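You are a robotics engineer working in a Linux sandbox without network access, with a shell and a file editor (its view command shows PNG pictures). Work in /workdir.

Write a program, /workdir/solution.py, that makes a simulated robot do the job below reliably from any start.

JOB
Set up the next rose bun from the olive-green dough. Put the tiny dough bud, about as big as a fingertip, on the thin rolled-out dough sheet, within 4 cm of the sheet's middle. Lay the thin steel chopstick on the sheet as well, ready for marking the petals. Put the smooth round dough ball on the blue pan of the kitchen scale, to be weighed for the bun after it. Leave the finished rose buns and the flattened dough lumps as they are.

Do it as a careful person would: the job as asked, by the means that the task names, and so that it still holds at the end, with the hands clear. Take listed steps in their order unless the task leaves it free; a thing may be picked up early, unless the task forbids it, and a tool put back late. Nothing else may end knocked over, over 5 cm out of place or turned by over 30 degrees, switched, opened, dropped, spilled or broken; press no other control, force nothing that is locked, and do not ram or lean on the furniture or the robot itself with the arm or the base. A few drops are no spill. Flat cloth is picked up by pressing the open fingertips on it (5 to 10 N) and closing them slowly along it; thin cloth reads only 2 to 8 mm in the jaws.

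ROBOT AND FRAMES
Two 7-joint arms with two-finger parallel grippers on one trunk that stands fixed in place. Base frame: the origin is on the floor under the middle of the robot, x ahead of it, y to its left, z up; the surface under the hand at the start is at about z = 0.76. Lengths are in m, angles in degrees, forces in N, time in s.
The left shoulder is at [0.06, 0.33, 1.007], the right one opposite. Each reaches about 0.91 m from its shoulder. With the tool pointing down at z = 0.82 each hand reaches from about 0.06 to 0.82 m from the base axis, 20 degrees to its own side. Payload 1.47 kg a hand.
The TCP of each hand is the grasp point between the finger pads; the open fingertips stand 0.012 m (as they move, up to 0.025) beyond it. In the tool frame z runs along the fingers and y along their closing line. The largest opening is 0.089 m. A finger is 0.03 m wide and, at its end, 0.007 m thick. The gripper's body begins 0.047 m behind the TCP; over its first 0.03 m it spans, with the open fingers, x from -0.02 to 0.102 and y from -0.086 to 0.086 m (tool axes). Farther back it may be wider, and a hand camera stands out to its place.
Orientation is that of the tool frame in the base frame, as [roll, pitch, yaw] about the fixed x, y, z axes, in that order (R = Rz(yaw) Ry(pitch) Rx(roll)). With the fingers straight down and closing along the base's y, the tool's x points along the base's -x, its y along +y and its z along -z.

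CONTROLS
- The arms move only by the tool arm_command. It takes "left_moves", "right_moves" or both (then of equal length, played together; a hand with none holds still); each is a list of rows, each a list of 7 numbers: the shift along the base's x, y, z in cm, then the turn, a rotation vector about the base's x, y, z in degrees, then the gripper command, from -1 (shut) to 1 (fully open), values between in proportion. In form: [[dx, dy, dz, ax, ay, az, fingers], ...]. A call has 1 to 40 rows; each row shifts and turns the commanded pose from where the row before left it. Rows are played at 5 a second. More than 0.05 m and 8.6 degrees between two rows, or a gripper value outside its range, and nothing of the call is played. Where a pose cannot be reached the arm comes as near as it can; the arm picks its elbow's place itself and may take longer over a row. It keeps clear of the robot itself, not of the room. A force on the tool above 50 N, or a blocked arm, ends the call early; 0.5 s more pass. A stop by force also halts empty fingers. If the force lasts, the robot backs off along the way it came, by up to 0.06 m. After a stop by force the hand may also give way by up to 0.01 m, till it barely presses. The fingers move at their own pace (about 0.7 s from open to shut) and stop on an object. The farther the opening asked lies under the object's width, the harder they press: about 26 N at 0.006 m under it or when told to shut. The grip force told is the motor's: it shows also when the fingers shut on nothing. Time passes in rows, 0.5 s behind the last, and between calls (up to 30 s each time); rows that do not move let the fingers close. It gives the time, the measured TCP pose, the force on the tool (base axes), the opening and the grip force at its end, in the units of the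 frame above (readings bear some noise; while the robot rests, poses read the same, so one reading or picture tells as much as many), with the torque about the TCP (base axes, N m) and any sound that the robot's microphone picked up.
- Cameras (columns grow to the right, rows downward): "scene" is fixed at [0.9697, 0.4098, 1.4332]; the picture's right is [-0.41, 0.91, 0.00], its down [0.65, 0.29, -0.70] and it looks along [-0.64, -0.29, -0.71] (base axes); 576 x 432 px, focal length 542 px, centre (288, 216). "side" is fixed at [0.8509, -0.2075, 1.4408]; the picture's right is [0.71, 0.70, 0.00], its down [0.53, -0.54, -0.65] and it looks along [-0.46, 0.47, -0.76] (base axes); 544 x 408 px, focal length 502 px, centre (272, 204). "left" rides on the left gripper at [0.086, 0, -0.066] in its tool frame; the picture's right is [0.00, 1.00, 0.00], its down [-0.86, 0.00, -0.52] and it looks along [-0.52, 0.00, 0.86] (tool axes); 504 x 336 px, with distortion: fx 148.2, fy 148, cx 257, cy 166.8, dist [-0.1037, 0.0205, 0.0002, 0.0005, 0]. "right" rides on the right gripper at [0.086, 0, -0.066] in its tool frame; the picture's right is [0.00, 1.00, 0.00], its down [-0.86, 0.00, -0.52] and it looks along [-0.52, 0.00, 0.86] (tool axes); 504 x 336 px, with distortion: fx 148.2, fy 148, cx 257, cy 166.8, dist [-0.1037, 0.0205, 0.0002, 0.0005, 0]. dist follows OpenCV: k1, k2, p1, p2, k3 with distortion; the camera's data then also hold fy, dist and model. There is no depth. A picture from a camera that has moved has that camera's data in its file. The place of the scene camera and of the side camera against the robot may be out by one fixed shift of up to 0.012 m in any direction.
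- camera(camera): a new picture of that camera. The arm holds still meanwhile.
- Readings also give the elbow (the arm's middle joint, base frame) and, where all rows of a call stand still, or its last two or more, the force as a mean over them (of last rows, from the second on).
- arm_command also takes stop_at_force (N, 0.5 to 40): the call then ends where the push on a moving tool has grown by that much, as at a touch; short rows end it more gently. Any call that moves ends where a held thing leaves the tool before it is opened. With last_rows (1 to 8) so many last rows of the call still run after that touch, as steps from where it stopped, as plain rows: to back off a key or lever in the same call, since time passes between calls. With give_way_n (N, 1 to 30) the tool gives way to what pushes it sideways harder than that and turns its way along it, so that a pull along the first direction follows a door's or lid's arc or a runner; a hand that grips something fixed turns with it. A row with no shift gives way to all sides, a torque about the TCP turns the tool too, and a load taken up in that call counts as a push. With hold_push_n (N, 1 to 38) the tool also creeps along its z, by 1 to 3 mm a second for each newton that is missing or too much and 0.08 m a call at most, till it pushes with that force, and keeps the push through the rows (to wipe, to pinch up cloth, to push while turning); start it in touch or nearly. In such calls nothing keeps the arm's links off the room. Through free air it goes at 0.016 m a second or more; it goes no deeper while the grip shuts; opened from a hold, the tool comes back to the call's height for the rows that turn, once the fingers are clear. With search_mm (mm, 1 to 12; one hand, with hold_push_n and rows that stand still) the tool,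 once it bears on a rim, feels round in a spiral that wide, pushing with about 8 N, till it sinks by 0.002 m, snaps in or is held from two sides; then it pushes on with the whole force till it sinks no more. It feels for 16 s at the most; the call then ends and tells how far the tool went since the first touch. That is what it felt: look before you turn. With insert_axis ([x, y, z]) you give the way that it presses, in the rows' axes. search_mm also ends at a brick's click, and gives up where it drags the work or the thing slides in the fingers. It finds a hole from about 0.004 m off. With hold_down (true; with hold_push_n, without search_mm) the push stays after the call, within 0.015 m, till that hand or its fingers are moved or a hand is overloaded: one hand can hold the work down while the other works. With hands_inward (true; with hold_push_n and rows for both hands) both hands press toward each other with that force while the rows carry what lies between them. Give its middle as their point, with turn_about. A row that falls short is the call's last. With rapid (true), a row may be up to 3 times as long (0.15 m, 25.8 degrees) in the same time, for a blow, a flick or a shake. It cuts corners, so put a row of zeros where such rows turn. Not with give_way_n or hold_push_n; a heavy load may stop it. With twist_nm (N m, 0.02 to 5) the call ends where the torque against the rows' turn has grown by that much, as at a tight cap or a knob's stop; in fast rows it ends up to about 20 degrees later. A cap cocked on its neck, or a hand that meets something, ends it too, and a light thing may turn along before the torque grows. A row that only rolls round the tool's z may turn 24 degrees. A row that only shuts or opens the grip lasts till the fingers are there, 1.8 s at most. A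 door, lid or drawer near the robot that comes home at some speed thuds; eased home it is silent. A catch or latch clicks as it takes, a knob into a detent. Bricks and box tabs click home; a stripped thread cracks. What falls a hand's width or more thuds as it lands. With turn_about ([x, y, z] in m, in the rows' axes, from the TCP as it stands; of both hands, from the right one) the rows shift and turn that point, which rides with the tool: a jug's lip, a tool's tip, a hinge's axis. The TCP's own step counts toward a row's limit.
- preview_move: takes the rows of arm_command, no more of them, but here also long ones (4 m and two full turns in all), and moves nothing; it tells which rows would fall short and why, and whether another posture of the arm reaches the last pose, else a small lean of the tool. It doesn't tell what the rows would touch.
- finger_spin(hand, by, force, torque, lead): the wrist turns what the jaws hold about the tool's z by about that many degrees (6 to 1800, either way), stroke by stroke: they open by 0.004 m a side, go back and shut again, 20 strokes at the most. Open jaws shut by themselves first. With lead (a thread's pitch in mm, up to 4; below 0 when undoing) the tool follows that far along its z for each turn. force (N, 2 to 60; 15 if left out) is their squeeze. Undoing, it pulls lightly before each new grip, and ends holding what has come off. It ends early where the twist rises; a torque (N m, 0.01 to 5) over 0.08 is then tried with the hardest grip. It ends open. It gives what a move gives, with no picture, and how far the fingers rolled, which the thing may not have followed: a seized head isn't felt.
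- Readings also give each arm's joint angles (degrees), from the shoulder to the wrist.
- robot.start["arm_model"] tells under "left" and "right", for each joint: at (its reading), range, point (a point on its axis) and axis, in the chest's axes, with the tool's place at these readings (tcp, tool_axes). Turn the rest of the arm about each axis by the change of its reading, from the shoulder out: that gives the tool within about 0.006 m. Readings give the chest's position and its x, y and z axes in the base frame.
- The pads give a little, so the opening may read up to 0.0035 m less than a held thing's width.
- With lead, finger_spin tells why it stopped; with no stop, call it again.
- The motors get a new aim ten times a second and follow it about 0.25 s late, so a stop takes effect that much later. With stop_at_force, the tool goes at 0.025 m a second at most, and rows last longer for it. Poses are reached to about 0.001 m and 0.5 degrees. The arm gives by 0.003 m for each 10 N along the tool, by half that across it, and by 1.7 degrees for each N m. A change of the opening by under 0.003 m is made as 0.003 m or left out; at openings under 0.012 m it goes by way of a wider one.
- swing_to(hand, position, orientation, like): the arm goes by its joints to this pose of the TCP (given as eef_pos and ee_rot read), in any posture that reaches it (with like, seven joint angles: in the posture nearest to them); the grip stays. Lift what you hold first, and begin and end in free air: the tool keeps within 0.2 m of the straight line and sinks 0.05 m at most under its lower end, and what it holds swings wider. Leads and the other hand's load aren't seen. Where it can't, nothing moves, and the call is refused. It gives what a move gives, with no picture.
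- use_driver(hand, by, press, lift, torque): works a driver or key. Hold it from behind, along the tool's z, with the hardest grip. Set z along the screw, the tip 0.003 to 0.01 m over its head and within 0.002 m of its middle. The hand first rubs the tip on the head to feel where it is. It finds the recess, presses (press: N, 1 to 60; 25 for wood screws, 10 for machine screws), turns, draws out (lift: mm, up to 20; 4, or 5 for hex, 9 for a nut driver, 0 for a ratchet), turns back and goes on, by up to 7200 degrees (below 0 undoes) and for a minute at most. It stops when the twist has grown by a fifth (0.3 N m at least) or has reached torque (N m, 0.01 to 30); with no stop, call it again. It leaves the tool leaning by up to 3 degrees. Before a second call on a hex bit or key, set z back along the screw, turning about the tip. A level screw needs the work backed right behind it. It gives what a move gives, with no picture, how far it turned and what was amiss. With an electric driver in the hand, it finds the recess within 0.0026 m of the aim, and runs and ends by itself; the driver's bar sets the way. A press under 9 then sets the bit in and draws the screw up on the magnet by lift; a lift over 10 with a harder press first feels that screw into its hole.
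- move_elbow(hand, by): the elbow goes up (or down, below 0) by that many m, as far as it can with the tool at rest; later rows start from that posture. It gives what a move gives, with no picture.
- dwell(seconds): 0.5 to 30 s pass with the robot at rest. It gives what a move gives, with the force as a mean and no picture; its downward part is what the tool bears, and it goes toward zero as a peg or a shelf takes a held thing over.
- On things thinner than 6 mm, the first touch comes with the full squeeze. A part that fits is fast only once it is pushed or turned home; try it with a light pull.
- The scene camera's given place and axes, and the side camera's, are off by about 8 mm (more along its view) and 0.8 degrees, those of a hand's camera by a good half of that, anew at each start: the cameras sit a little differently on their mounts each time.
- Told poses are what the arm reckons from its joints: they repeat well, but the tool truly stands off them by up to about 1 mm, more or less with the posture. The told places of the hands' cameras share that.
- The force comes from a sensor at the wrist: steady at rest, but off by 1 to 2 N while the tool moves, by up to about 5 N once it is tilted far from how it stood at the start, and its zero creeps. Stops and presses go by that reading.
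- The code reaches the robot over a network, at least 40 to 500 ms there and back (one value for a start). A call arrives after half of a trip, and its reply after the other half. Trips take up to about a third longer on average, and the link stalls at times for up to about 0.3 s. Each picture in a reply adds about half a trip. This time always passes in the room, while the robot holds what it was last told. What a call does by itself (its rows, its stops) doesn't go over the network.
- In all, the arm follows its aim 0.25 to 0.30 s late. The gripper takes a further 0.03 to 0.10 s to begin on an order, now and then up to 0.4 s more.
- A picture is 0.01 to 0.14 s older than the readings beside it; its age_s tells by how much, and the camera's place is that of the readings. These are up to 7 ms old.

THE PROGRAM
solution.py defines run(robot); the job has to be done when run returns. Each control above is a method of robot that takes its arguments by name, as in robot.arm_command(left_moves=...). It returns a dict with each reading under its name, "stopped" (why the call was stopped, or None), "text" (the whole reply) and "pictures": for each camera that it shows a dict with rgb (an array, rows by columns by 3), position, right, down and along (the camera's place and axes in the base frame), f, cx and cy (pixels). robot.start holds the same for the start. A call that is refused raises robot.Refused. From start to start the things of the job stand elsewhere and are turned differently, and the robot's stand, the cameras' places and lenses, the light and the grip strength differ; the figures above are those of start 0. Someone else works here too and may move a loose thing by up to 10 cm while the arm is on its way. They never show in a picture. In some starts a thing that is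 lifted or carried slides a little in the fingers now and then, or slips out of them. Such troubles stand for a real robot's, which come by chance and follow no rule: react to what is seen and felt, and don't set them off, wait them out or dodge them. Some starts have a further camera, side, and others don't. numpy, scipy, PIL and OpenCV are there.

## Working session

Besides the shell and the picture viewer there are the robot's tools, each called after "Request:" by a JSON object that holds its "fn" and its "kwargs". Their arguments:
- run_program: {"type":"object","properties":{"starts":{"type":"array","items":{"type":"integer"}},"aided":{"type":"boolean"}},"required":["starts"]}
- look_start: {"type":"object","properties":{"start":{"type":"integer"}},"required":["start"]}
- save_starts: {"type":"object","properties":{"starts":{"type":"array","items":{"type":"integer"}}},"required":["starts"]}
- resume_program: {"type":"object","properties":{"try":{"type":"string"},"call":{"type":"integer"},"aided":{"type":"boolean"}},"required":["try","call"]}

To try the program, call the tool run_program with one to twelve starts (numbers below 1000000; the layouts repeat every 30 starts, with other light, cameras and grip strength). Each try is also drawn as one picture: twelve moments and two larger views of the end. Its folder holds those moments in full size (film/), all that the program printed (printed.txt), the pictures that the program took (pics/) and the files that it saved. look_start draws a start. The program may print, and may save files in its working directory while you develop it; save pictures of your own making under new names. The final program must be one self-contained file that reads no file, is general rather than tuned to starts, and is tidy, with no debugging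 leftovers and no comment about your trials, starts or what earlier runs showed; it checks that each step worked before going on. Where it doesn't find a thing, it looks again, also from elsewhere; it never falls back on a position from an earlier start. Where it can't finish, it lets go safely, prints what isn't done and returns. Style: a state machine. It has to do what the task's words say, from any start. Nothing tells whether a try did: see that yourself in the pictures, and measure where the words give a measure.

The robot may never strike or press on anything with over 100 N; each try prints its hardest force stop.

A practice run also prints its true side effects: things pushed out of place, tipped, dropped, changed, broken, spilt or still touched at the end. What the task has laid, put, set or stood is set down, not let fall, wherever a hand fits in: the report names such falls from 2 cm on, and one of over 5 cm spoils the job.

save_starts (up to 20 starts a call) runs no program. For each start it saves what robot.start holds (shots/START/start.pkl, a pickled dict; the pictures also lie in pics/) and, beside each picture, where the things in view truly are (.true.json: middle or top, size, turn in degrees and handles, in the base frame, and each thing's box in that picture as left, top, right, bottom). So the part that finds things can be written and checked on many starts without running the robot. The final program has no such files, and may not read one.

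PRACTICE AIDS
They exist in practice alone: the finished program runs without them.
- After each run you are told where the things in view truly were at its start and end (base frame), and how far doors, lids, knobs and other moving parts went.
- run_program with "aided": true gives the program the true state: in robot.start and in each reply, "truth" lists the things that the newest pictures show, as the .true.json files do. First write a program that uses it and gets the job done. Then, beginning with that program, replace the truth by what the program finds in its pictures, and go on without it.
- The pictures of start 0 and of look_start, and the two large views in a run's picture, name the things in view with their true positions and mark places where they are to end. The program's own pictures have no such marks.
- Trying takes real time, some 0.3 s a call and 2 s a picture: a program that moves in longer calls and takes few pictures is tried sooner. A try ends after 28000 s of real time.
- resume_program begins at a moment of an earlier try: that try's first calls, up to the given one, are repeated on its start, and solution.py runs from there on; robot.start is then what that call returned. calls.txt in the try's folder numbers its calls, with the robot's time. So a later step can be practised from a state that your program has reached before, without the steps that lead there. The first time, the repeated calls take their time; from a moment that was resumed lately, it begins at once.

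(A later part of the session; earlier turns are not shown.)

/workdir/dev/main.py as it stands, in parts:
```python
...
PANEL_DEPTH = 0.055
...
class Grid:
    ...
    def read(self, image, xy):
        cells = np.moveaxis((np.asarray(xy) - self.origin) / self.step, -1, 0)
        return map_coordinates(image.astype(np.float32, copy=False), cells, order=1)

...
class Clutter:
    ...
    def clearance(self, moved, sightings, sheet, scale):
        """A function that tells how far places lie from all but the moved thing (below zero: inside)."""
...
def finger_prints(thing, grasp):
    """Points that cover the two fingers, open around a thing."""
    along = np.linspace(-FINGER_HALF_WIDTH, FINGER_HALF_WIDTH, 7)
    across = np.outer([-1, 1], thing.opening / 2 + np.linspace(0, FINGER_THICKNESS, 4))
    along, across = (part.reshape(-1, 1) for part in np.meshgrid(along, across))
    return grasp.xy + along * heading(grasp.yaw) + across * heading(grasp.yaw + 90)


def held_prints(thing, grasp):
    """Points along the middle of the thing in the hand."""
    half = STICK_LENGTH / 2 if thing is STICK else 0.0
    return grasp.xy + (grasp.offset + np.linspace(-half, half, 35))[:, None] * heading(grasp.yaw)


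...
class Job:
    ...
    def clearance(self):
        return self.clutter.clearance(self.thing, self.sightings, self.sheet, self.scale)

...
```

```bash
cd /workdir && sed -n 330,720p dev/main.py
```

```text
def find_sheet(view):
    """The wide, even stretch of dough."""
    grid = Grid(view.footing(), 0.4, 0.002)
    colour, seen = view.sample(grid.points(), SHEET_TOP)
    dough = (is_dough(colour) & seen).astype(np.uint8)
    solid = cv2.morphologyEx(cv2.morphologyEx(dough, cv2.MORPH_CLOSE, disc(3)), cv2.MORPH_OPEN, disc(2))
    core = cv2.morphologyEx(solid, cv2.MORPH_OPEN, disc(0.03 / grid.step))
    solid &= cv2.dilate(core, disc(0.02 / grid.step))
    shade = np.log(colour[..., 1] + 0.05)
    roughness = np.abs(blur(shade, 1) - blur(shade, 3))
    found = []
    for contour in whole_outlines(solid, seen):
        if SHEET_AREA[0] < cv2.contourArea(contour) * grid.step ** 2 < SHEET_AREA[1]:
            patch = grid.patch(contour)
            inside = cv2.erode(grid.fill(patch.outline), disc(4)) > 0
            found.append((np.median(roughness[inside]), patch))
    roughness, patch = min(found, key=lambda item: item[0], default=(1.0, None))
    return patch if roughness < 0.02 else None


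def find_scale(view):
    """The scale, by its blue, rounded square pan; the hull bridges glare and whatever lies on it."""
    grid = Grid(view.footing(), 0.4, 0.0015)
    colour, seen = view.sample(grid.points(), PAN_TOP)
    blue = cv2.morphologyEx((is_blue(colour) & seen).astype(np.uint8), cv2.MORPH_OPEN, disc(2))
    blue = cv2.morphologyEx(blue, cv2.MORPH_CLOSE, disc(4))
    found = []
    for contour in whole_outlines(blue, seen):
        hull = cv2.convexHull(contour)
        sides = np.array(cv2.minAreaRect(hull)[1]) * grid.step
        if PAN_SIDES[0] < sides.min() and sides.max() < PAN_SIDES[1]:
            found.append((cv2.contourArea(hull) * grid.step ** 2 / sides.prod(), grid.patch(hull)))
    fullness, pan = max(found, key=lambda item: item[0], default=(0.0, None))
    return Scale(pan, scale_footprint(view, pan)) if fullness > 0.8 else None


def scale_footprint(view, pan):
    """The scale's outline: that of the pan, drawn out on the side of the dark key panel."""
    middle, sides, angle = cv2.minAreaRect((pan.outline * 1000).astype(np.float32))
    middle, half = np.array(middle) / 1000, np.array(sides) / 2000 + 0.004
    axes = heading(np.array([angle, angle + 90]))
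    darkness = {}
    for k in (0, 1):
        for sign in (-1, 1):
            out, across = np.meshgrid(half[k] + np.linspace(0.008, 0.036, 8), np.linspace(-0.055, 0.055, 24))
            strip = middle + sign * out[..., None] * axes[k] + across[..., None] * axes[1 - k]
            colour, seen = view.sample(strip, PANEL_TOP)
            dark = ((colour.max(-1) < 0.33) & seen).mean()
            darkness[k, sign] = dark * (colour.max(-1) > 0.7).any()
    k, sign = max(darkness, key=darkness.get)
    corner, spokes = 0.02, heading(np.arange(0, 360, 15))
    panel_corners = [middle + sign * (half[k] + PANEL_DEPTH - corner) * axes[k] + side * (half[1 - k] - corner) * axes[1 - k]
                     for side in (-1, 1)]
    points = [point + 0.006 * spokes for point in pan.outline] + [point + corner * spokes for point in panel_corners]
    return cv2.convexHull(np.vstack(points).astype(np.float32))[:, 0].astype(float)


def find_round(view, thing, around, radius, surface, sheet, needed=0.75):
    """The bud or the ball: dough inside the outline that it would show, and an edge all round it.

    Buns and lumps go on beyond that outline or show folds. On sheet and pan a fainter edge will do.
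    """
    z = surface + thing.half_height
    grid = Grid(around, radius + 2 * thing.radius + 0.008, 0.001)
    colour, seen = view.sample(grid.points(), z)
    colour = blur(colour, 0.7)
    dough = is_dough(colour) & seen
    depth = cv2.distanceTransform(dough.astype(np.uint8), cv2.DIST_L2, 5) * grid.step
    cells = np.argwhere(depth > 0.6 * thing.radius)
    if thing is BALL:
        cells = cells[(cells % 2 == 0).all(1)]
    places = grid.place(cells)
    places = places[(np.linalg.norm(places - around, axis=1) < radius) & (view.slant(places, z) < 47)]
    if not len(places):
        return None

    shade = np.log(colour[..., 1] + 0.05)
    spokes = heading(np.arange(0, 360, 15))
    margin = 0.005 if thing is BALL else 0.002

    def rim(places, beyond):
        """The outline seen from the camera: a circle, drawn out along the line of sight."""
        slope = (places - view.eye[:2]) / (view.eye[2] - z)
        tangent = np.linalg.norm(slope, axis=1, keepdims=True) + 1e-6
        stretch = np.hypot(thing.radius, thing.half_height * tangent) - thing.radius
        away = (slope / tangent)[:, None]
        along = (spokes * away).sum(-1, keepdims=True)
        return places[:, None] + spokes * (thing.radius + beyond) + stretch[:, None] * along * away

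    def edge_score(places, margin):
        inner, outer = rim(places, -margin), rim(places, margin)
        step = np.abs(grid.read(shade, outer) - grid.read(shade, inner))
        step += np.abs(grid.read(colour[..., 2], outer) - grid.read(colour[..., 2], inner))
        step = np.sort(step * grid.read(seen, outer) * grid.read(dough, inner), axis=1)
        evidence = step / (step + 0.1)
        return (evidence.mean(1) + evidence[:, 2:len(spokes) // 2].mean(1)) / 2

    parallax = (view.eye[2] - z) / (view.eye[2] - SHEET_TOP)
    on_sheet = cv2.dilate(grid.fill(view.eye[:2] + (sheet.outline - view.eye[:2]) * parallax), disc(3)) > 0
    surroundings = rim(places, 0.006)
    going_on = grid.read((dough & ~on_sheet) | ~seen, surroundings).mean(1)
    score = edge_score(places, margin) * (going_on < 0.2) * (1 - going_on * view.slant(places, z) / 25)
    if thing is BALL:
        texture = np.abs(blur(shade, 1.2) - (blur(shade, 3) * 2 - blur(shade, 4.1)))
        texture = cv2.filter2D(texture, -1, disc(13) / disc(13).sum())
        score *= np.clip(2 - grid.read(texture, places) / 0.012, 0, 1)
        relief = np.median(np.abs(grid.read(shade, rim(places, -margin)) - grid.read(shade, places)[:, None]), 1)
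        score *= np.maximum(np.clip(relief / 0.03 - 1, 0, 1), 1 - grid.read(on_sheet, places))
    needed = np.interp(grid.read(~dough & ~is_blue(colour), surroundings).mean(1), [0, 0.5], [0.4, needed])
    best = (score - needed).argmax()
    if (score - needed)[best] < 0:
        return None
    close_by = Grid(places[best], 0.6 * thing.radius, 0.0005).points().reshape(-1, 2)
    weights = np.exp((edge_score(close_by, margin) + edge_score(close_by, 0.002)) * 20)
    return Sighting(weights @ close_by / weights.sum(), surface, float(score[best]))


def ridge_strength(colour, cells_per_mm):
    """How much each cell looks like part of a thin line along the rows of the raster."""
    colour = cv2.blur(colour, (int(7 * cells_per_mm) | 1, 1))
    across = np.ones((int(9 * cells_per_mm) | 1, 1), np.uint8)
    ridge = cv2.morphologyEx(colour, cv2.MORPH_CLOSE, across) - cv2.morphologyEx(colour, cv2.MORPH_OPEN, across)
    ridge = cv2.GaussianBlur(ridge.max(-1), (1, 0), 0, sigmaY=1.5 * cells_per_mm)
    return ridge ** 2 / (ridge ** 2 + 0.1 ** 2)


def stick_ground(view, xy, surface, scale):
    """Colours at the chopstick's height, and where they are seen; the scale's shiny rim is left out."""
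    z = surface + STICK.radius
    colour, seen = view.sample(xy, z)
    rim = np.zeros_like(view.unhidden)
    corners = np.vstack([view.pixels(at_height(scale.footprint, h)) for h in (TABLE, PAN_TOP - 0.005)])
    cv2.fillConvexPoly(rim, cv2.convexHull(corners.astype(np.int32)), 1)
    inner = scale.pan.xy + 0.85 * (scale.pan.outline - scale.pan.xy)
    cv2.fillPoly(rim, [view.pixels(at_height(inner, PAN_TOP)).astype(np.int32)], 0)
    return colour, seen & (cv2.remap(rim, view.pixels(at_height(xy, z)), None, cv2.INTER_NEAREST) == 0)


def find_stick(view, around, radius, surface, scale, angles=range(0, 180, 3), needed=0.28):
    """The chopstick: a lone thin line of its length, on the table, the sheet or the pan."""
    grid = Grid(around, radius + 0.6 * STICK_LENGTH, 0.00125)
    per_mm, size = 0.001 / grid.step, (grid.size, grid.size)
    middle = (grid.size // 2, grid.size // 2)
    colour, seen = stick_ground(view, grid.points(), surface, scale)
    kind = np.select([is_blue(colour), is_bare(colour) | is_dough(colour)], [1, 2])
    flags = np.dstack([seen, kind]).astype(np.uint8)
    flank, length = int(round(9 * per_mm)), int(STICK_LENGTH / grid.step) | 1
    within = np.hypot(*(np.indices(size) - middle[0])) * grid.step < radius
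    best = None
    for angle in angles:
        turn = cv2.getRotationMatrix2D(middle, 90 - angle, 1)
        ridge = ridge_strength(cv2.warpAffine(colour, turn, size), per_mm)
        seen, kind = cv2.split(cv2.warpAffine(flags, turn, size, flags=cv2.INTER_NEAREST))
        beside = np.maximum(np.roll(ridge, flank, 0), np.roll(ridge, -flank, 0))
        same_ground = (np.roll(kind, flank, 0) & np.roll(kind, -flank, 0)) > 0
        evidence = cv2.erode(seen, np.ones((5, 1), np.uint8)) * (same_ground * (ridge - 0.7 * beside) - 0.12)
        score = cv2.blur(evidence, (length, 1), borderType=cv2.BORDER_CONSTANT) * within
        row, column = np.unravel_index(score.argmax(), size)
        if best is None or score[row, column] > best.score:
            cell = cv2.invertAffineTransform(turn) @ [column, row, 1]
            best = Sighting(grid.place(cell[::-1]), surface, float(score[row, column]), float(angle))
    return refine_stick(view, best, scale) if best.score > needed else None


def refine_stick(view, stick, scale):
    """Fit the line to the middle of the ridge, piece by piece along it."""
    step = 0.0005
    along, across = np.arange(-0.08, 0.08, step), np.arange(-0.014, 0.0141, step)
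    core = np.abs(across) < 0.0065
    for _ in range(2):
        forward, sideways = heading(stick.angle), heading(stick.angle + 90)
        strip = stick.xy + along[None, :, None] * forward + across[:, None, None] * sideways
        colour, seen = stick_ground(view, strip, stick.surface, scale)
        ridge = ridge_strength(colour, 0.001 / step)[core] * seen[core].all(0)
        ridge = np.maximum(ridge - 0.5 * ridge.max(0), 0)
        weight = np.sqrt(ridge.sum(0))
        if (weight > 0).sum() < 40:
            break
        offset = across[core] @ ridge / (ridge.sum(0) + 1e-6)
        slope, shift = np.polyfit(along, offset, 1, w=weight)
        weight = weight / (1 + ((offset - shift - slope * along) / 0.001) ** 2)
        slope, shift = np.polyfit(along, offset, 1, w=weight)
        stick = replace(stick, xy=stick.xy + shift * sideways, angle=stick.angle + np.degrees(slope))
    return stick


def dough_in_jaws(view, thing):
    """Whether dough, dark in the hand's shadow, shows between the fingers."""
    spread = np.linspace(-0.3, 0.3, 5) * thing.radius
    x, y = np.meshgrid(spread, spread)
    z = TIP_IN_TOOL[2] - 0.8 * thing.half_height
    r, g, b = np.moveaxis(view.colour_at(view.tool_pixels(at_height(np.dstack([x, y]), z))), -1, 0)
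    return ((b < 0.7 * g) & (g < 1.15 * r) & (g > 0.03)).mean() > 0.3


def stands_over(view, thing, xy):
    """Whether the sheet, or for the ball the pan, shows all round a place."""
    rings = xy + np.array([0.02, 0.028, 0.036])[:, None, None] * heading(np.arange(0, 360, 8))
    colour, seen = view.sample(rings, PAN_TOP if thing is BALL else SHEET_TOP, max_slant=70.0)
    if thing is BALL:
        seen &= colour[..., 2] > 0.7 * colour[..., 1]
        fits = (colour[..., 2] > 1.15 * colour[..., 0]) | (colour.min(-1) > 1.15)
    else:
        fits = is_dough(colour)
    return (fits & seen).sum() >= 0.7 * seen.sum()


# ---------------------------------------------------------------- planning

class Clutter:
    """Where something stands on the table, as the latest picture of each place shows it."""

    def __init__(self):
        self.grid = Grid((0.55, 0.1), 0.42, 0.002)
        self.points = self.grid.points()
        self.standing = np.zeros(self.points.shape[:2], bool)

    def update(self, view):
        """What stands at a place hides the table both at its foot and higher up."""
        (foot, foot_seen), (top, top_seen) = (view.sample(self.points, TABLE + h, 55.0) for h in (0.004, 0.016))
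        seen = foot_seen & top_seen
        self.standing[seen] = (~is_bare(foot) & ~is_bare(top))[seen]

    def _covered_by(self, thing, sighting, margin):
        away = self.points - sighting.xy
        if thing is STICK:
            along = np.clip(away @ heading(sighting.angle), -STICK_LENGTH / 2, STICK_LENGTH / 2)
            away = away - along[..., None] * heading(sighting.angle)
        return np.linalg.norm(away, axis=-1) < thing.radius + margin

    def clearance(self, moved, sightings, sheet, scale):
        """A function that tells how far places lie from all but the moved thing (below zero: inside)."""
        taken = self.standing & (cv2.dilate(self.grid.fill(sheet.outline), disc(3)) == 0)
        taken &= ~self._covered_by(moved, sightings[moved], 0.002 if moved is STICK else 0.008)
        taken = cv2.morphologyEx(taken.astype(np.uint8), cv2.MORPH_OPEN, disc(2))
        taken |= self.grid.fill(scale.footprint)
        for thing, sighting in sightings.items():
            if thing is not moved:
                taken |= self._covered_by(thing, sighting, 0.001)
        outside, inside = (cv2.distanceTransform(mask, cv2.DIST_L2, 5) for mask in (1 - taken, taken))
        field = (outside - inside) * self.grid.step
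        return lambda places: self.grid.read(field, places)


def finger_prints(thing, grasp):
    """Points that cover the two fingers, open around a thing."""
    along = np.linspace(-FINGER_HALF_WIDTH, FINGER_HALF_WIDTH, 7)
    across = np.outer([-1, 1], thing.opening / 2 + np.linspace(0, FINGER_THICKNESS, 4))
    along, across = (part.reshape(-1, 1) for part in np.meshgrid(along, across))
    return grasp.xy + along * heading(grasp.yaw) + across * heading(grasp.yaw + 90)


def held_prints(thing, grasp):
    """Points along the middle of the thing in the hand."""
    half = STICK_LENGTH / 2 if thing is STICK else 0.0
    return grasp.xy + (grasp.offset + np.linspace(-half, half, 35))[:, None] * heading(grasp.yaw)


def crowding(clearances, wanted):
    return max(0.0, 1 - clearances.min() / wanted) ** 2


def plan_grasp(thing, sighting, clearance, sheet, missed):
    """The grasp that leaves the fingers most room, within easy reach and unlike those that missed."""
    if thing is STICK:
        yaws = [sighting.angle % 180 - turn for turn in (0, 180)]
        offsets = np.arange(-0.06, 0.0601, 0.005)
    else:
        yaws, offsets = np.arange(-90.0, 91.0, 15.0), [0.0]

    def cost(grasp):
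        prints = finger_prints(thing, grasp)
        lean = lean_to_reach(grasp.xy)
        uneven = np.mean([sheet.depth_of(point) > 0 for point in prints[::3]])
        alike = sum(np.exp(-(distance(grasp.xy, other.xy) / 0.025) ** 2 - (line_turn(other.yaw, grasp.yaw) / 30) ** 2)
                    for other in missed)
        return (4 * crowding(clearance(prints), 0.012) + 2 * uneven * (1 - uneven) + 0.7 * alike
                + 0.4 * (grasp.offset / 0.06) ** 2 + 0.001 * abs(grasp.yaw)
                + 0.03 * np.linalg.norm(lean) + 0.08 * abs(lean[:2] @ heading(grasp.yaw)))

    return min((Grasp(sighting.xy - offset * heading(yaw), yaw, offset)
                for yaw in yaws if YAW_RANGE[0] < yaw < YAW_RANGE[1] for offset in offsets), key=cost)


def plan_release(thing, grasp, clearance, sheet, scale):
    """The hand's pose for setting a thing down: near the middle of its goal, and clear of the rest."""
    if thing is BALL:
        return Grasp(scale.pan.xy, grasp.yaw)
    spots = Grid(sheet.xy, 0.028 if thing is STICK else 0.016, 0.004).points().reshape(-1, 2)
    yaws = [yaw for yaw in grasp.yaw + np.arange(-90, 91, 15) if YAW_RANGE[0] < yaw < YAW_RANGE[1]]

    def cost(release):
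        held = held_prints(thing, release)
        return ((distance(held.mean(0), sheet.xy) / 0.03) ** 2 + 0.002 * abs(release.yaw - grasp.yaw)
                + 8 * crowding(clearance(held) - thing.radius, 0.014)
                + 8 * crowding(clearance(finger_prints(thing, release)), 0.008))

    return min((Grasp(spot - grasp.offset * heading(yaw), yaw, grasp.offset)
                for yaw in yaws for spot in spots), key=cost)


def way_is_free(thing, start, end, clearance):
    """Whether hand and thing can go straight from one pose to another just above the table."""
    for part in np.linspace(0, 1, 40):
        pose = Grasp(start.xy + part * (end.xy - start.xy), start.yaw + part * (end.yaw - start.yaw), start.offset)
        if min(clearance(finger_prints(thing, pose)).min(), clearance(held_prints(thing, pose)).min() - thing.radius) < 0.004:
            return False
    return True


# ---------------------------------------------------------------- the arm

class Arm:
    """The left arm. Each move starts from the measured pose, so errors don't add up."""

    def __init__(self, robot):
        self.robot = robot
        self.readings = robot.start
        self.fingers = 1.0
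        self.camera_shift = np.zeros(3)

    @property
    def rotation(self):
        return Rotation.from_euler("xyz", self.readings["left_ee_rot"], degrees=True)

    @property
    def tip(self):
        return np.asarray(self.readings["left_eef_pos"]) + self.rotation.apply(TIP_IN_TOOL)

    @property
    def yaw(self):
        x, y, _ = self.rotation.apply([1.0, 0.0, 0.0])
        return float(np.degrees(np.arctan2(y, x)))

    @property
    def opening(self):
        return self.readings["left_opening"]

    def get_ready(self):
        """Take the right hand out of the way and the left arm to a posture with room to turn its wrist."""
        way = RIGHT_HAND_PARK - np.asarray(self.readings["right_eef_pos"])
        count = int(np.linalg.norm(way) / 0.03) + 1
        self.robot.arm_command(right_moves=[[*(100 * way / count), 0, 0, 0, 1]] * count)
        self.readings = self.robot.swing_to(hand="left", position=list(READY_POSITION),
                                            orientation=[180, 0, 0], like=list(READY_POSTURE))

    def move(self, goal, yaw=None, lean=None, step=0.03, stop_at=None):
        """Take the tip straight to goal; tell whether it got there unstopped.

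        Without lean, the hand turns about the vertical alone, so a level thing in it stays level.
        """
        start, start_yaw, rotation = self.tip, self.yaw, self.rotation
        start_lean = (rotation * pointing_down(start_yaw).inv()).as_rotvec(degrees=True)
        turn = 0.0 if yaw is None else yaw - start_yaw
        if lean is None:
            lean = Rotation.from_euler("z", turn, degrees=True).apply(start_lean)
        count = int(max(distance(start, goal) / step, np.hypot(turn, distance(start_lean, lean)) / 7.5)) + 1
        position, rows = start - rotation.apply(TIP_IN_TOOL), []
        for part in np.linspace(0, 1, count + 1)[1:]:
            leaning = Rotation.from_rotvec(start_lean + part * (lean - start_lean), degrees=True)
            next_rotation = leaning * pointing_down(start_yaw + part * turn)
            next_position = start + part * (goal - start) - next_rotation.apply(TIP_IN_TOOL)
            rows.append([*(100 * (next_position - position)),
                         *(next_rotation * rotation.inv()).as_rotvec(degrees=True), self.fingers])
            position, rotation = next_position, next_rotation
        guard = {} if stop_at is None else {"stop_at_force": stop_at}
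        self.readings = self.robot.arm_command(left_moves=rows + self._rest(2), **guard)
        return not self.readings["stopped"] and distance(self.tip, goal) < 0.005

    def move_to_height(self, z, step=0.01, stop_at=None):
        return self.move(at_height(self.tip[:2], z), step=step, stop_at=stop_at)

    def travel(self, xy, z, yaw=0.0):
        """Go to a place above the table, keeping over everything on the way."""
        near = distance(self.tip[:2], xy) < 0.02
        if not near and self.tip[2] < CLOSE_VIEW - 0.005:
            self.move_to_height(CLOSE_VIEW, step=0.02)
        if not near and z < CLOSE_VIEW:
            self.move(at_height(xy, CLOSE_VIEW), yaw, lean_to_reach(xy))
        return self.move(at_height(xy, z), yaw, lean_to_reach(xy))

    def set_opening(self, width, rows=2):
        self.fingers = float(np.clip(2 * width / FULL_OPENING - 1, -1, 1))
        self.readings = self.robot.arm_command(left_moves=self._rest(rows))

    def _rest(self, rows):
        return [[0, 0, 0, 0, 0, 0, self.fingers]] * rows

    def look(self):
        return View(self.robot.camera(camera="left")["pictures"]["left"], self.camera_shift, self.opening)
```

```bash
cd /workdir && sed -n 720,1100p dev/main.py
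```

```text
        return View(self.robot.camera(camera="left")["pictures"]["left"], self.camera_shift, self.opening)


# ---------------------------------------------------------------- the job

class State(Enum):
    PREPARE = auto()
    CALIBRATE = auto()
    SURVEY = auto()
    FIND = auto()
    AIM = auto()
    GRASP = auto()
    LIFT = auto()
    CARRY = auto()
    FIND_GOAL_AGAIN = auto()
    SET_DOWN = auto()
    PUT_BACK = auto()
    LET_GO = auto()
    WITHDRAW = auto()
    DONE = auto()


class Job:
    """The state machine: each state is the method of its name, and returns the next state."""

    def __init__(self, robot):
        self.robot = robot
        self.arm = Arm(robot)
        self.clutter = Clutter()
        self.sheet = self.scale = self.overview = None
        self.sightings = {}
        self.placed = set()
        self.given_up = {}
        self.attempts = Counter()
        self.gripped = set()
        self.missed = {thing: [] for thing in THINGS}
        self.thing = self.pick = self.release = None
        self.holding = self.goal_found_again = False
        self.tip_over_foot = 0.0

    def run(self):
        state = State.PREPARE
        while state is not State.DONE:
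            try:
                state = getattr(self, state.name.lower())()
            except self.robot.Refused as refusal:
                print(f"The robot refused a move: {refusal}")
                if state is State.WITHDRAW:
                    break
                state = State.PUT_BACK if self.holding and state is not State.PUT_BACK else State.WITHDRAW
        for thing in THINGS:
            if thing not in self.placed:
                why = self.given_up.get(thing, "the work had to stop")
                print(f"Not done: the {thing.name} was not seen on {thing.goal}; {why}.")

    # States

    def prepare(self):
        self.arm.get_ready()
        if self.find_sheet_and_scale():
            return State.CALIBRATE
        self.given_up = dict.fromkeys(THINGS, "the sheet or the scale was not found")
        return State.WITHDRAW

    def calibrate(self):
        """Measure how the camera sits on the hand, with the bright sheet behind the fingers."""
        for aside in ((0.08, 0.0), (0.11, -0.04), (0.05, 0.03), (0.14, 0.0)):
            self.arm.travel(self.sheet.xy + aside, CLOSE_VIEW)
            shift = measure_camera_shift(self.arm.look())
            if shift is not None:
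                self.arm.camera_shift = shift
                break
        return State.SURVEY

    def survey(self):
        """Look the work over, and take up the first thing that is not in its place."""
        self.find_sheet_and_scale()
        self.placed.clear()
        for thing in THINGS:
            sighting = self.detect(thing, self.overview)
            if sighting:
                self.sightings[thing] = sighting
                if sighting.score >= thing.clear_score and self.in_place(thing):
                    self.placed.add(thing)
        return self.next_thing()

    def find(self):
        """Get a close look at the thing, and plan its grasp."""
        thing = self.thing
        self.arm.set_opening(thing.opening)
        sighting = self.search(self.sightings.pop(thing, None))
        if sighting is None:
            self.given_up[thing] = "it was not found"
            return State.SURVEY
        self.sightings[thing] = sighting
        if self.in_place(thing):
            self.placed.add(thing)
            return self.next_thing()
        self.attempts[thing] += 1
        if self.attempts[thing] > MAX_ATTEMPTS:
            self.given_up[thing] = "it could not be taken there"
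            return State.SURVEY
        self.pick = plan_grasp(thing, sighting, self.clearance(), self.sheet, self.missed[thing])
        return State.AIM

    def aim(self):
        """Bring the open fingers right above the thing, and see that it still lies there."""
        thing = self.thing
        for _ in range(3):
            before, pick = self.sightings[thing], self.pick
            if not self.arm.travel(pick.xy, before.surface + AIM_ABOVE, pick.yaw):
                break
            view = self.arm.look()
            if thing is STICK:
                now = find_stick(view, before.xy, 0.02, before.surface, self.scale,
                                 before.angle + np.arange(-6, 7, 2), needed=0.1)
            else:
                now = find_round(view, thing, before.xy, 0.02, before.surface, self.sheet, needed=0.5)
            if now is None:
                return State.FIND
            if thing is STICK:
                yaw = pick.yaw + line_turn(pick.yaw, now.angle)
                now.xy = now.xy + heading(yaw) * ((before.xy - now.xy) @ heading(yaw))
                self.pick = Grasp(now.xy - pick.offset * heading(yaw), yaw, pick.offset)
            else:
                self.pick = Grasp(now.xy, pick.yaw)
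            self.sightings[thing] = now
            if distance(self.pick.xy, pick.xy) < 0.006:
                return State.GRASP
        self.missed[thing].append(self.pick)
        return State.FIND

    def grasp(self):
        """Touch down on both sides of the thing and close on it."""
        arm, thing, pick = self.arm, self.thing, self.pick
        surface = self.sightings[thing].surface
        arm.move(at_height(pick.xy, surface + 0.045), pick.yaw, lean_to_reach(pick.xy))
        if arm.move(at_height(pick.xy, surface + 0.007), step=0.004, stop_at=3.5):
            arm.move(at_height(pick.xy, surface - 0.009), step=0.002, stop_at=2.5)
        self.missed[thing].append(pick)
        if arm.tip[2] > surface + 0.0045 + np.radians(np.linalg.norm(lean_to_reach(pick.xy))) * FINGER_HALF_WIDTH:
            return State.LET_GO
        on_sheet = self.sheet.depth_of(pick.xy) > 0
        arm.move_to_height(arm.tip[2] + (max(thing.tip_gap, 0.001) if on_sheet else thing.tip_gap))
        self.tip_over_foot = arm.tip[2] - (SHEET_TOP if on_sheet else surface)
        if thing is STICK:
            arm.set_opening(thing.grip)
        else:
            grip = thing.grip - (0.003 if thing in self.gripped else 0.0)
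            for width in (grip + 0.007, grip + 0.0035, grip):
                if arm.opening > grip + 0.0015:
                    arm.set_opening(width)
        self.gripped.add(thing)
        self.holding, self.goal_found_again = True, False
        return State.LIFT

    def lift(self):
        """Raise the thing no higher than its way needs, and see that it came along."""
        self.arm.move_to_height(self.sightings[self.thing].surface + self.tip_over_foot + LOW_CARRY)
        return State.CARRY if self.still_held(self.arm.look()) else State.LET_GO

    def carry(self):
        """Take the thing over its goal, and see that both are there."""
        arm, thing = self.arm, self.thing
        clearance = self.clearance()
        self.release = release = plan_release(thing, self.pick, clearance, self.sheet, self.scale)
        here = Grasp(arm.tip[:2], arm.yaw, self.pick.offset)
        low = way_is_free(thing, here, release, clearance)
        height = TABLE + self.tip_over_foot + (LOW_CARRY if low else HIGH_CARRY)
        if arm.tip[2] < height - 0.005:
            arm.move_to_height(height)
        arrived = arm.move(at_height(release.xy, height), release.yaw, step=0.02, stop_at=4.0)
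        view = arm.look()
        if not self.still_held(view):
            return State.LET_GO
        if self.goal_found_again:
            return State.SET_DOWN if arrived else State.PUT_BACK
        goal = self.scale.pan if thing is BALL else self.sheet
        return State.SET_DOWN if arrived and stands_over(view, thing, goal.xy) else State.FIND_GOAL_AGAIN

    def find_goal_again(self):
        self.goal_found_again = True
        return State.CARRY if self.find_sheet_and_scale() else State.PUT_BACK

    def set_down(self):
        thing, release = self.thing, self.release
        surface = PAN_TOP if thing is BALL else SHEET_TOP
        self.lower_and_open(surface)
        self.missed[thing].pop()
        self.sightings[thing] = Sighting(held_prints(thing, release).mean(0), surface, 0.0, release.yaw)
        return State.SURVEY

    def put_back(self):
        """Set the thing down where it was taken from."""
        surface = self.sightings[self.thing].surface
        self.arm.travel(self.pick.xy, surface + HIGH_CARRY, self.pick.yaw)
        self.lower_and_open(surface)
        return State.SURVEY

    def let_go(self):
        """The grasp was blocked or the thing is lost: open before rising, so nothing falls far."""
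        self.holding = False
        self.arm.set_opening(self.thing.opening, rows=4)
        return State.SURVEY

    def withdraw(self):
        self.arm.move_to_height(WIDE_VIEW, step=0.03)
        return State.DONE

    # What the states share

    def next_thing(self):
        left = [thing for thing in THINGS if thing not in self.placed and thing not in self.given_up]
        if not left:
            return State.WITHDRAW
        self.thing = left[0]
        return State.FIND

    def workplace(self):
        return (self.sheet.xy + self.scale.pan.xy) / 2

    def clearance(self):
        return self.clutter.clearance(self.thing, self.sightings, self.sheet, self.scale)

    def look_from(self, xy, z):
        self.arm.travel(xy, z)
        view = self.arm.look()
        if not self.holding:
            self.clutter.update(view)
        return view

    def find_sheet_and_scale(self):
        """Measure both anew, from as many lookouts as that takes; tell whether both were seen."""
        lookouts = [(xy, WIDE_VIEW) for xy in WIDE_LOOKOUTS]
        if self.sheet and self.scale:
            lookouts[:0] = [(xy, OVERVIEW) for xy in (self.workplace() + NEAR_LOOKOUTS[0],
                                                      self.sheet.xy - (0.03, 0), self.scale.pan.xy - (0.03, 0))]
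        sheet = scale = None
        for number, (xy, z) in enumerate(lookouts):
            view = self.look_from(xy, z)
            if number == 0:
                self.overview = view
            sheet, scale = sheet or find_sheet(view), scale or find_scale(view)
            if sheet and scale:
                break
        self.sheet, self.scale = sheet or self.sheet, scale or self.scale
        return bool(sheet and scale)

    def detect(self, thing, view, around=None, radius=0.24):
        """The best sighting of a thing in a picture, on the table or on the pan."""
        around = view.footing() if around is None else around
        pan = self.scale.pan
        levels = [(around, radius, TABLE)]
        if pan.depth_of(around) > -radius:
            levels.append((pan.xy, 0.07, PAN_TOP))
        found = [find_stick(view, *level, self.scale) if thing is STICK else find_round(view, thing, *level, self.sheet)
                 for level in levels]
        found = [s for s in found if s and (s.surface == PAN_TOP) == (pan.depth_of(s.xy) > 0)]
        return max(found, key=lambda sighting: sighting.score, default=None)

    def search(self, last_seen):
        """Look for the thing where it was last seen, then from one lookout after another.

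        A faint sighting counts only when no lookout leads to a clear one.
        """
        from_lookouts = (self.detect(self.thing, self.look_from(xy, OVERVIEW))
                         for xy in self.workplace() + NEAR_LOOKOUTS)
        faint = []
        for hint in chain([last_seen], from_lookouts):
            if hint is None or any(distance(hint.xy, other.xy) < 0.02 for other in faint):
                continue
            sighting = self.look_closely(hint.xy)
            if sighting and sighting.score >= self.thing.clear_score:
                return sighting
            if sighting:
                faint.append(sighting)
        return max(faint, key=lambda sighting: sighting.score, default=None)

    def look_closely(self, xy):
        """Look down on a place, and follow the thing if it lies beside it."""
        for _ in range(3):
            view = self.look_from(xy - (0.045, 0), OVERVIEW if self.scale.pan.depth_of(xy) > 0 else CLOSE_VIEW)
            sighting = self.detect(self.thing, view, xy, 0.13)
            if sighting is None or distance(sighting.xy, xy) < 0.025:
                return sighting
            xy = sighting.xy
        return None

    def in_place(self, thing):
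        sighting = self.sightings[thing]
        if thing is BALL:
            return sighting.surface == PAN_TOP and self.scale.pan.depth_of(sighting.xy) > 0.035
        if thing is BUD:
            return distance(sighting.xy, self.sheet.xy) < BUD_LIMIT
        on_bud = BUD in self.sightings and abs(
            (self.sightings[BUD].xy - sighting.xy) @ heading(sighting.angle + 90)) < 0.004
        return distance(sighting.xy, self.sheet.xy) < 0.04 and not (on_bud and BUD in self.placed)

    def still_held(self, view):
        if self.thing is STICK:
            return 0.002 < self.arm.opening < 0.01
        return dough_in_jaws(view, self.thing)

    def lower_and_open(self, surface):
        """Bring the thing's foot down to a surface, ease the fingers off it and draw them away.

        The fingertips stay just clear of the surface: opening on the sheet would tear it.
        """
        arm = self.arm
        height = surface + self.tip_over_foot + max(0.0005, 0.002 - self.thing.tip_gap)
        for force in (2.0, 3.0, 4.0):
            untouched = arm.move_to_height(height, step=0.003, stop_at=force)
            if arm.tip[2] < height + 0.004:
                break
        if not untouched:
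            arm.move_to_height(arm.tip[2] + 0.002)
        self.holding = False
        arm.set_opening(arm.opening + 0.0045, rows=4)
        arm.set_opening(self.thing.opening, rows=4)
        arm.move_to_height(surface + AIM_ABOVE)


def run(robot):
    Job(robot).run()
```

```bash
cd /workdir && awk 'length>120 {print FILENAME": "FNR": "length}' dev/main.py; python - <<'E'
import ast,re,sys
src=open('dev/main.py').read()
t=ast.parse(src)
names=set()
for n in ast.walk(t):
    if isinstance(n,(ast.FunctionDef,ast.ClassDef)): names.add(n.name)
for n in t.body:
    if isinstance(n,ast.Assign):
        for x in n.targets:
            if isinstance(x,ast.Name): names.add(x.id)
    if isinstance(n,(ast.Import,ast.ImportFrom)):
        for a in n.names: names.add(a.asname or a.name)
for k in sorted(names):
    if len(re.findall(r'\b'+k+r'\b',src))<2: print('once:',k)
E
python -m pyflakes dev/main.py 2>&1 | head; grep -n -i -E "truth|debug|start [0-9]|trial|open\(|pickle|imwrite" dev/main.py
```

```text
dev/main.py: 382: 125
dev/main.py: 636: 126
once: calibrate
once: find_goal_again
once: let_go
once: prepare
once: put_back
once: set_down
once: survey
once: withdraw
python3.13: No module named pyflakes
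907:        self.lower_and_open(surface)
916:        self.lower_and_open(surface)
1023:    def lower_and_open(self, surface):
```

```bash
cd /workdir && python - <<'E'
p='dev/main.py'
s=open(p).read()
a='''    panel_corners = [middle + sign * (half[k] + PANEL_DEPTH - corner) * axes[k] + side * (half[1 - k] - corner) * axes[1 - k]
                     for side in (-1, 1)]
'''
b='''    panel_end = middle + sign * (half[k] + PANEL_DEPTH - corner) * axes[k]
    panel_corners = [panel_end + side * (half[1 - k] - corner) * axes[1 - k] for side in (-1, 1)]
'''
assert a in s; s=s.replace(a,b)
a='''        if min(clearance(finger_prints(thing, pose)).min(), clearance(held_prints(thing, pose)).min() - thing.radius) < 0.004:
            return False
'''
b='''        beside_fingers = clearance(finger_prints(thing, pose)).min()
        beside_thing = clearance(held_prints(thing, pose)).min() - thing.radius
        if min(beside_fingers, beside_thing) < 0.004:
            return False
'''
assert a in s; s=s.replace(a,b)
open(p,'w').write(s)
E
cp dev/main.py solution.py && python -c "import solution; print('ok')" && awk 'length>120' solution.py | wc -l; md5sum solution.py
```

```text
ok
0
8ac934515ca65bbde793a306da8a21fc  solution.py
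```

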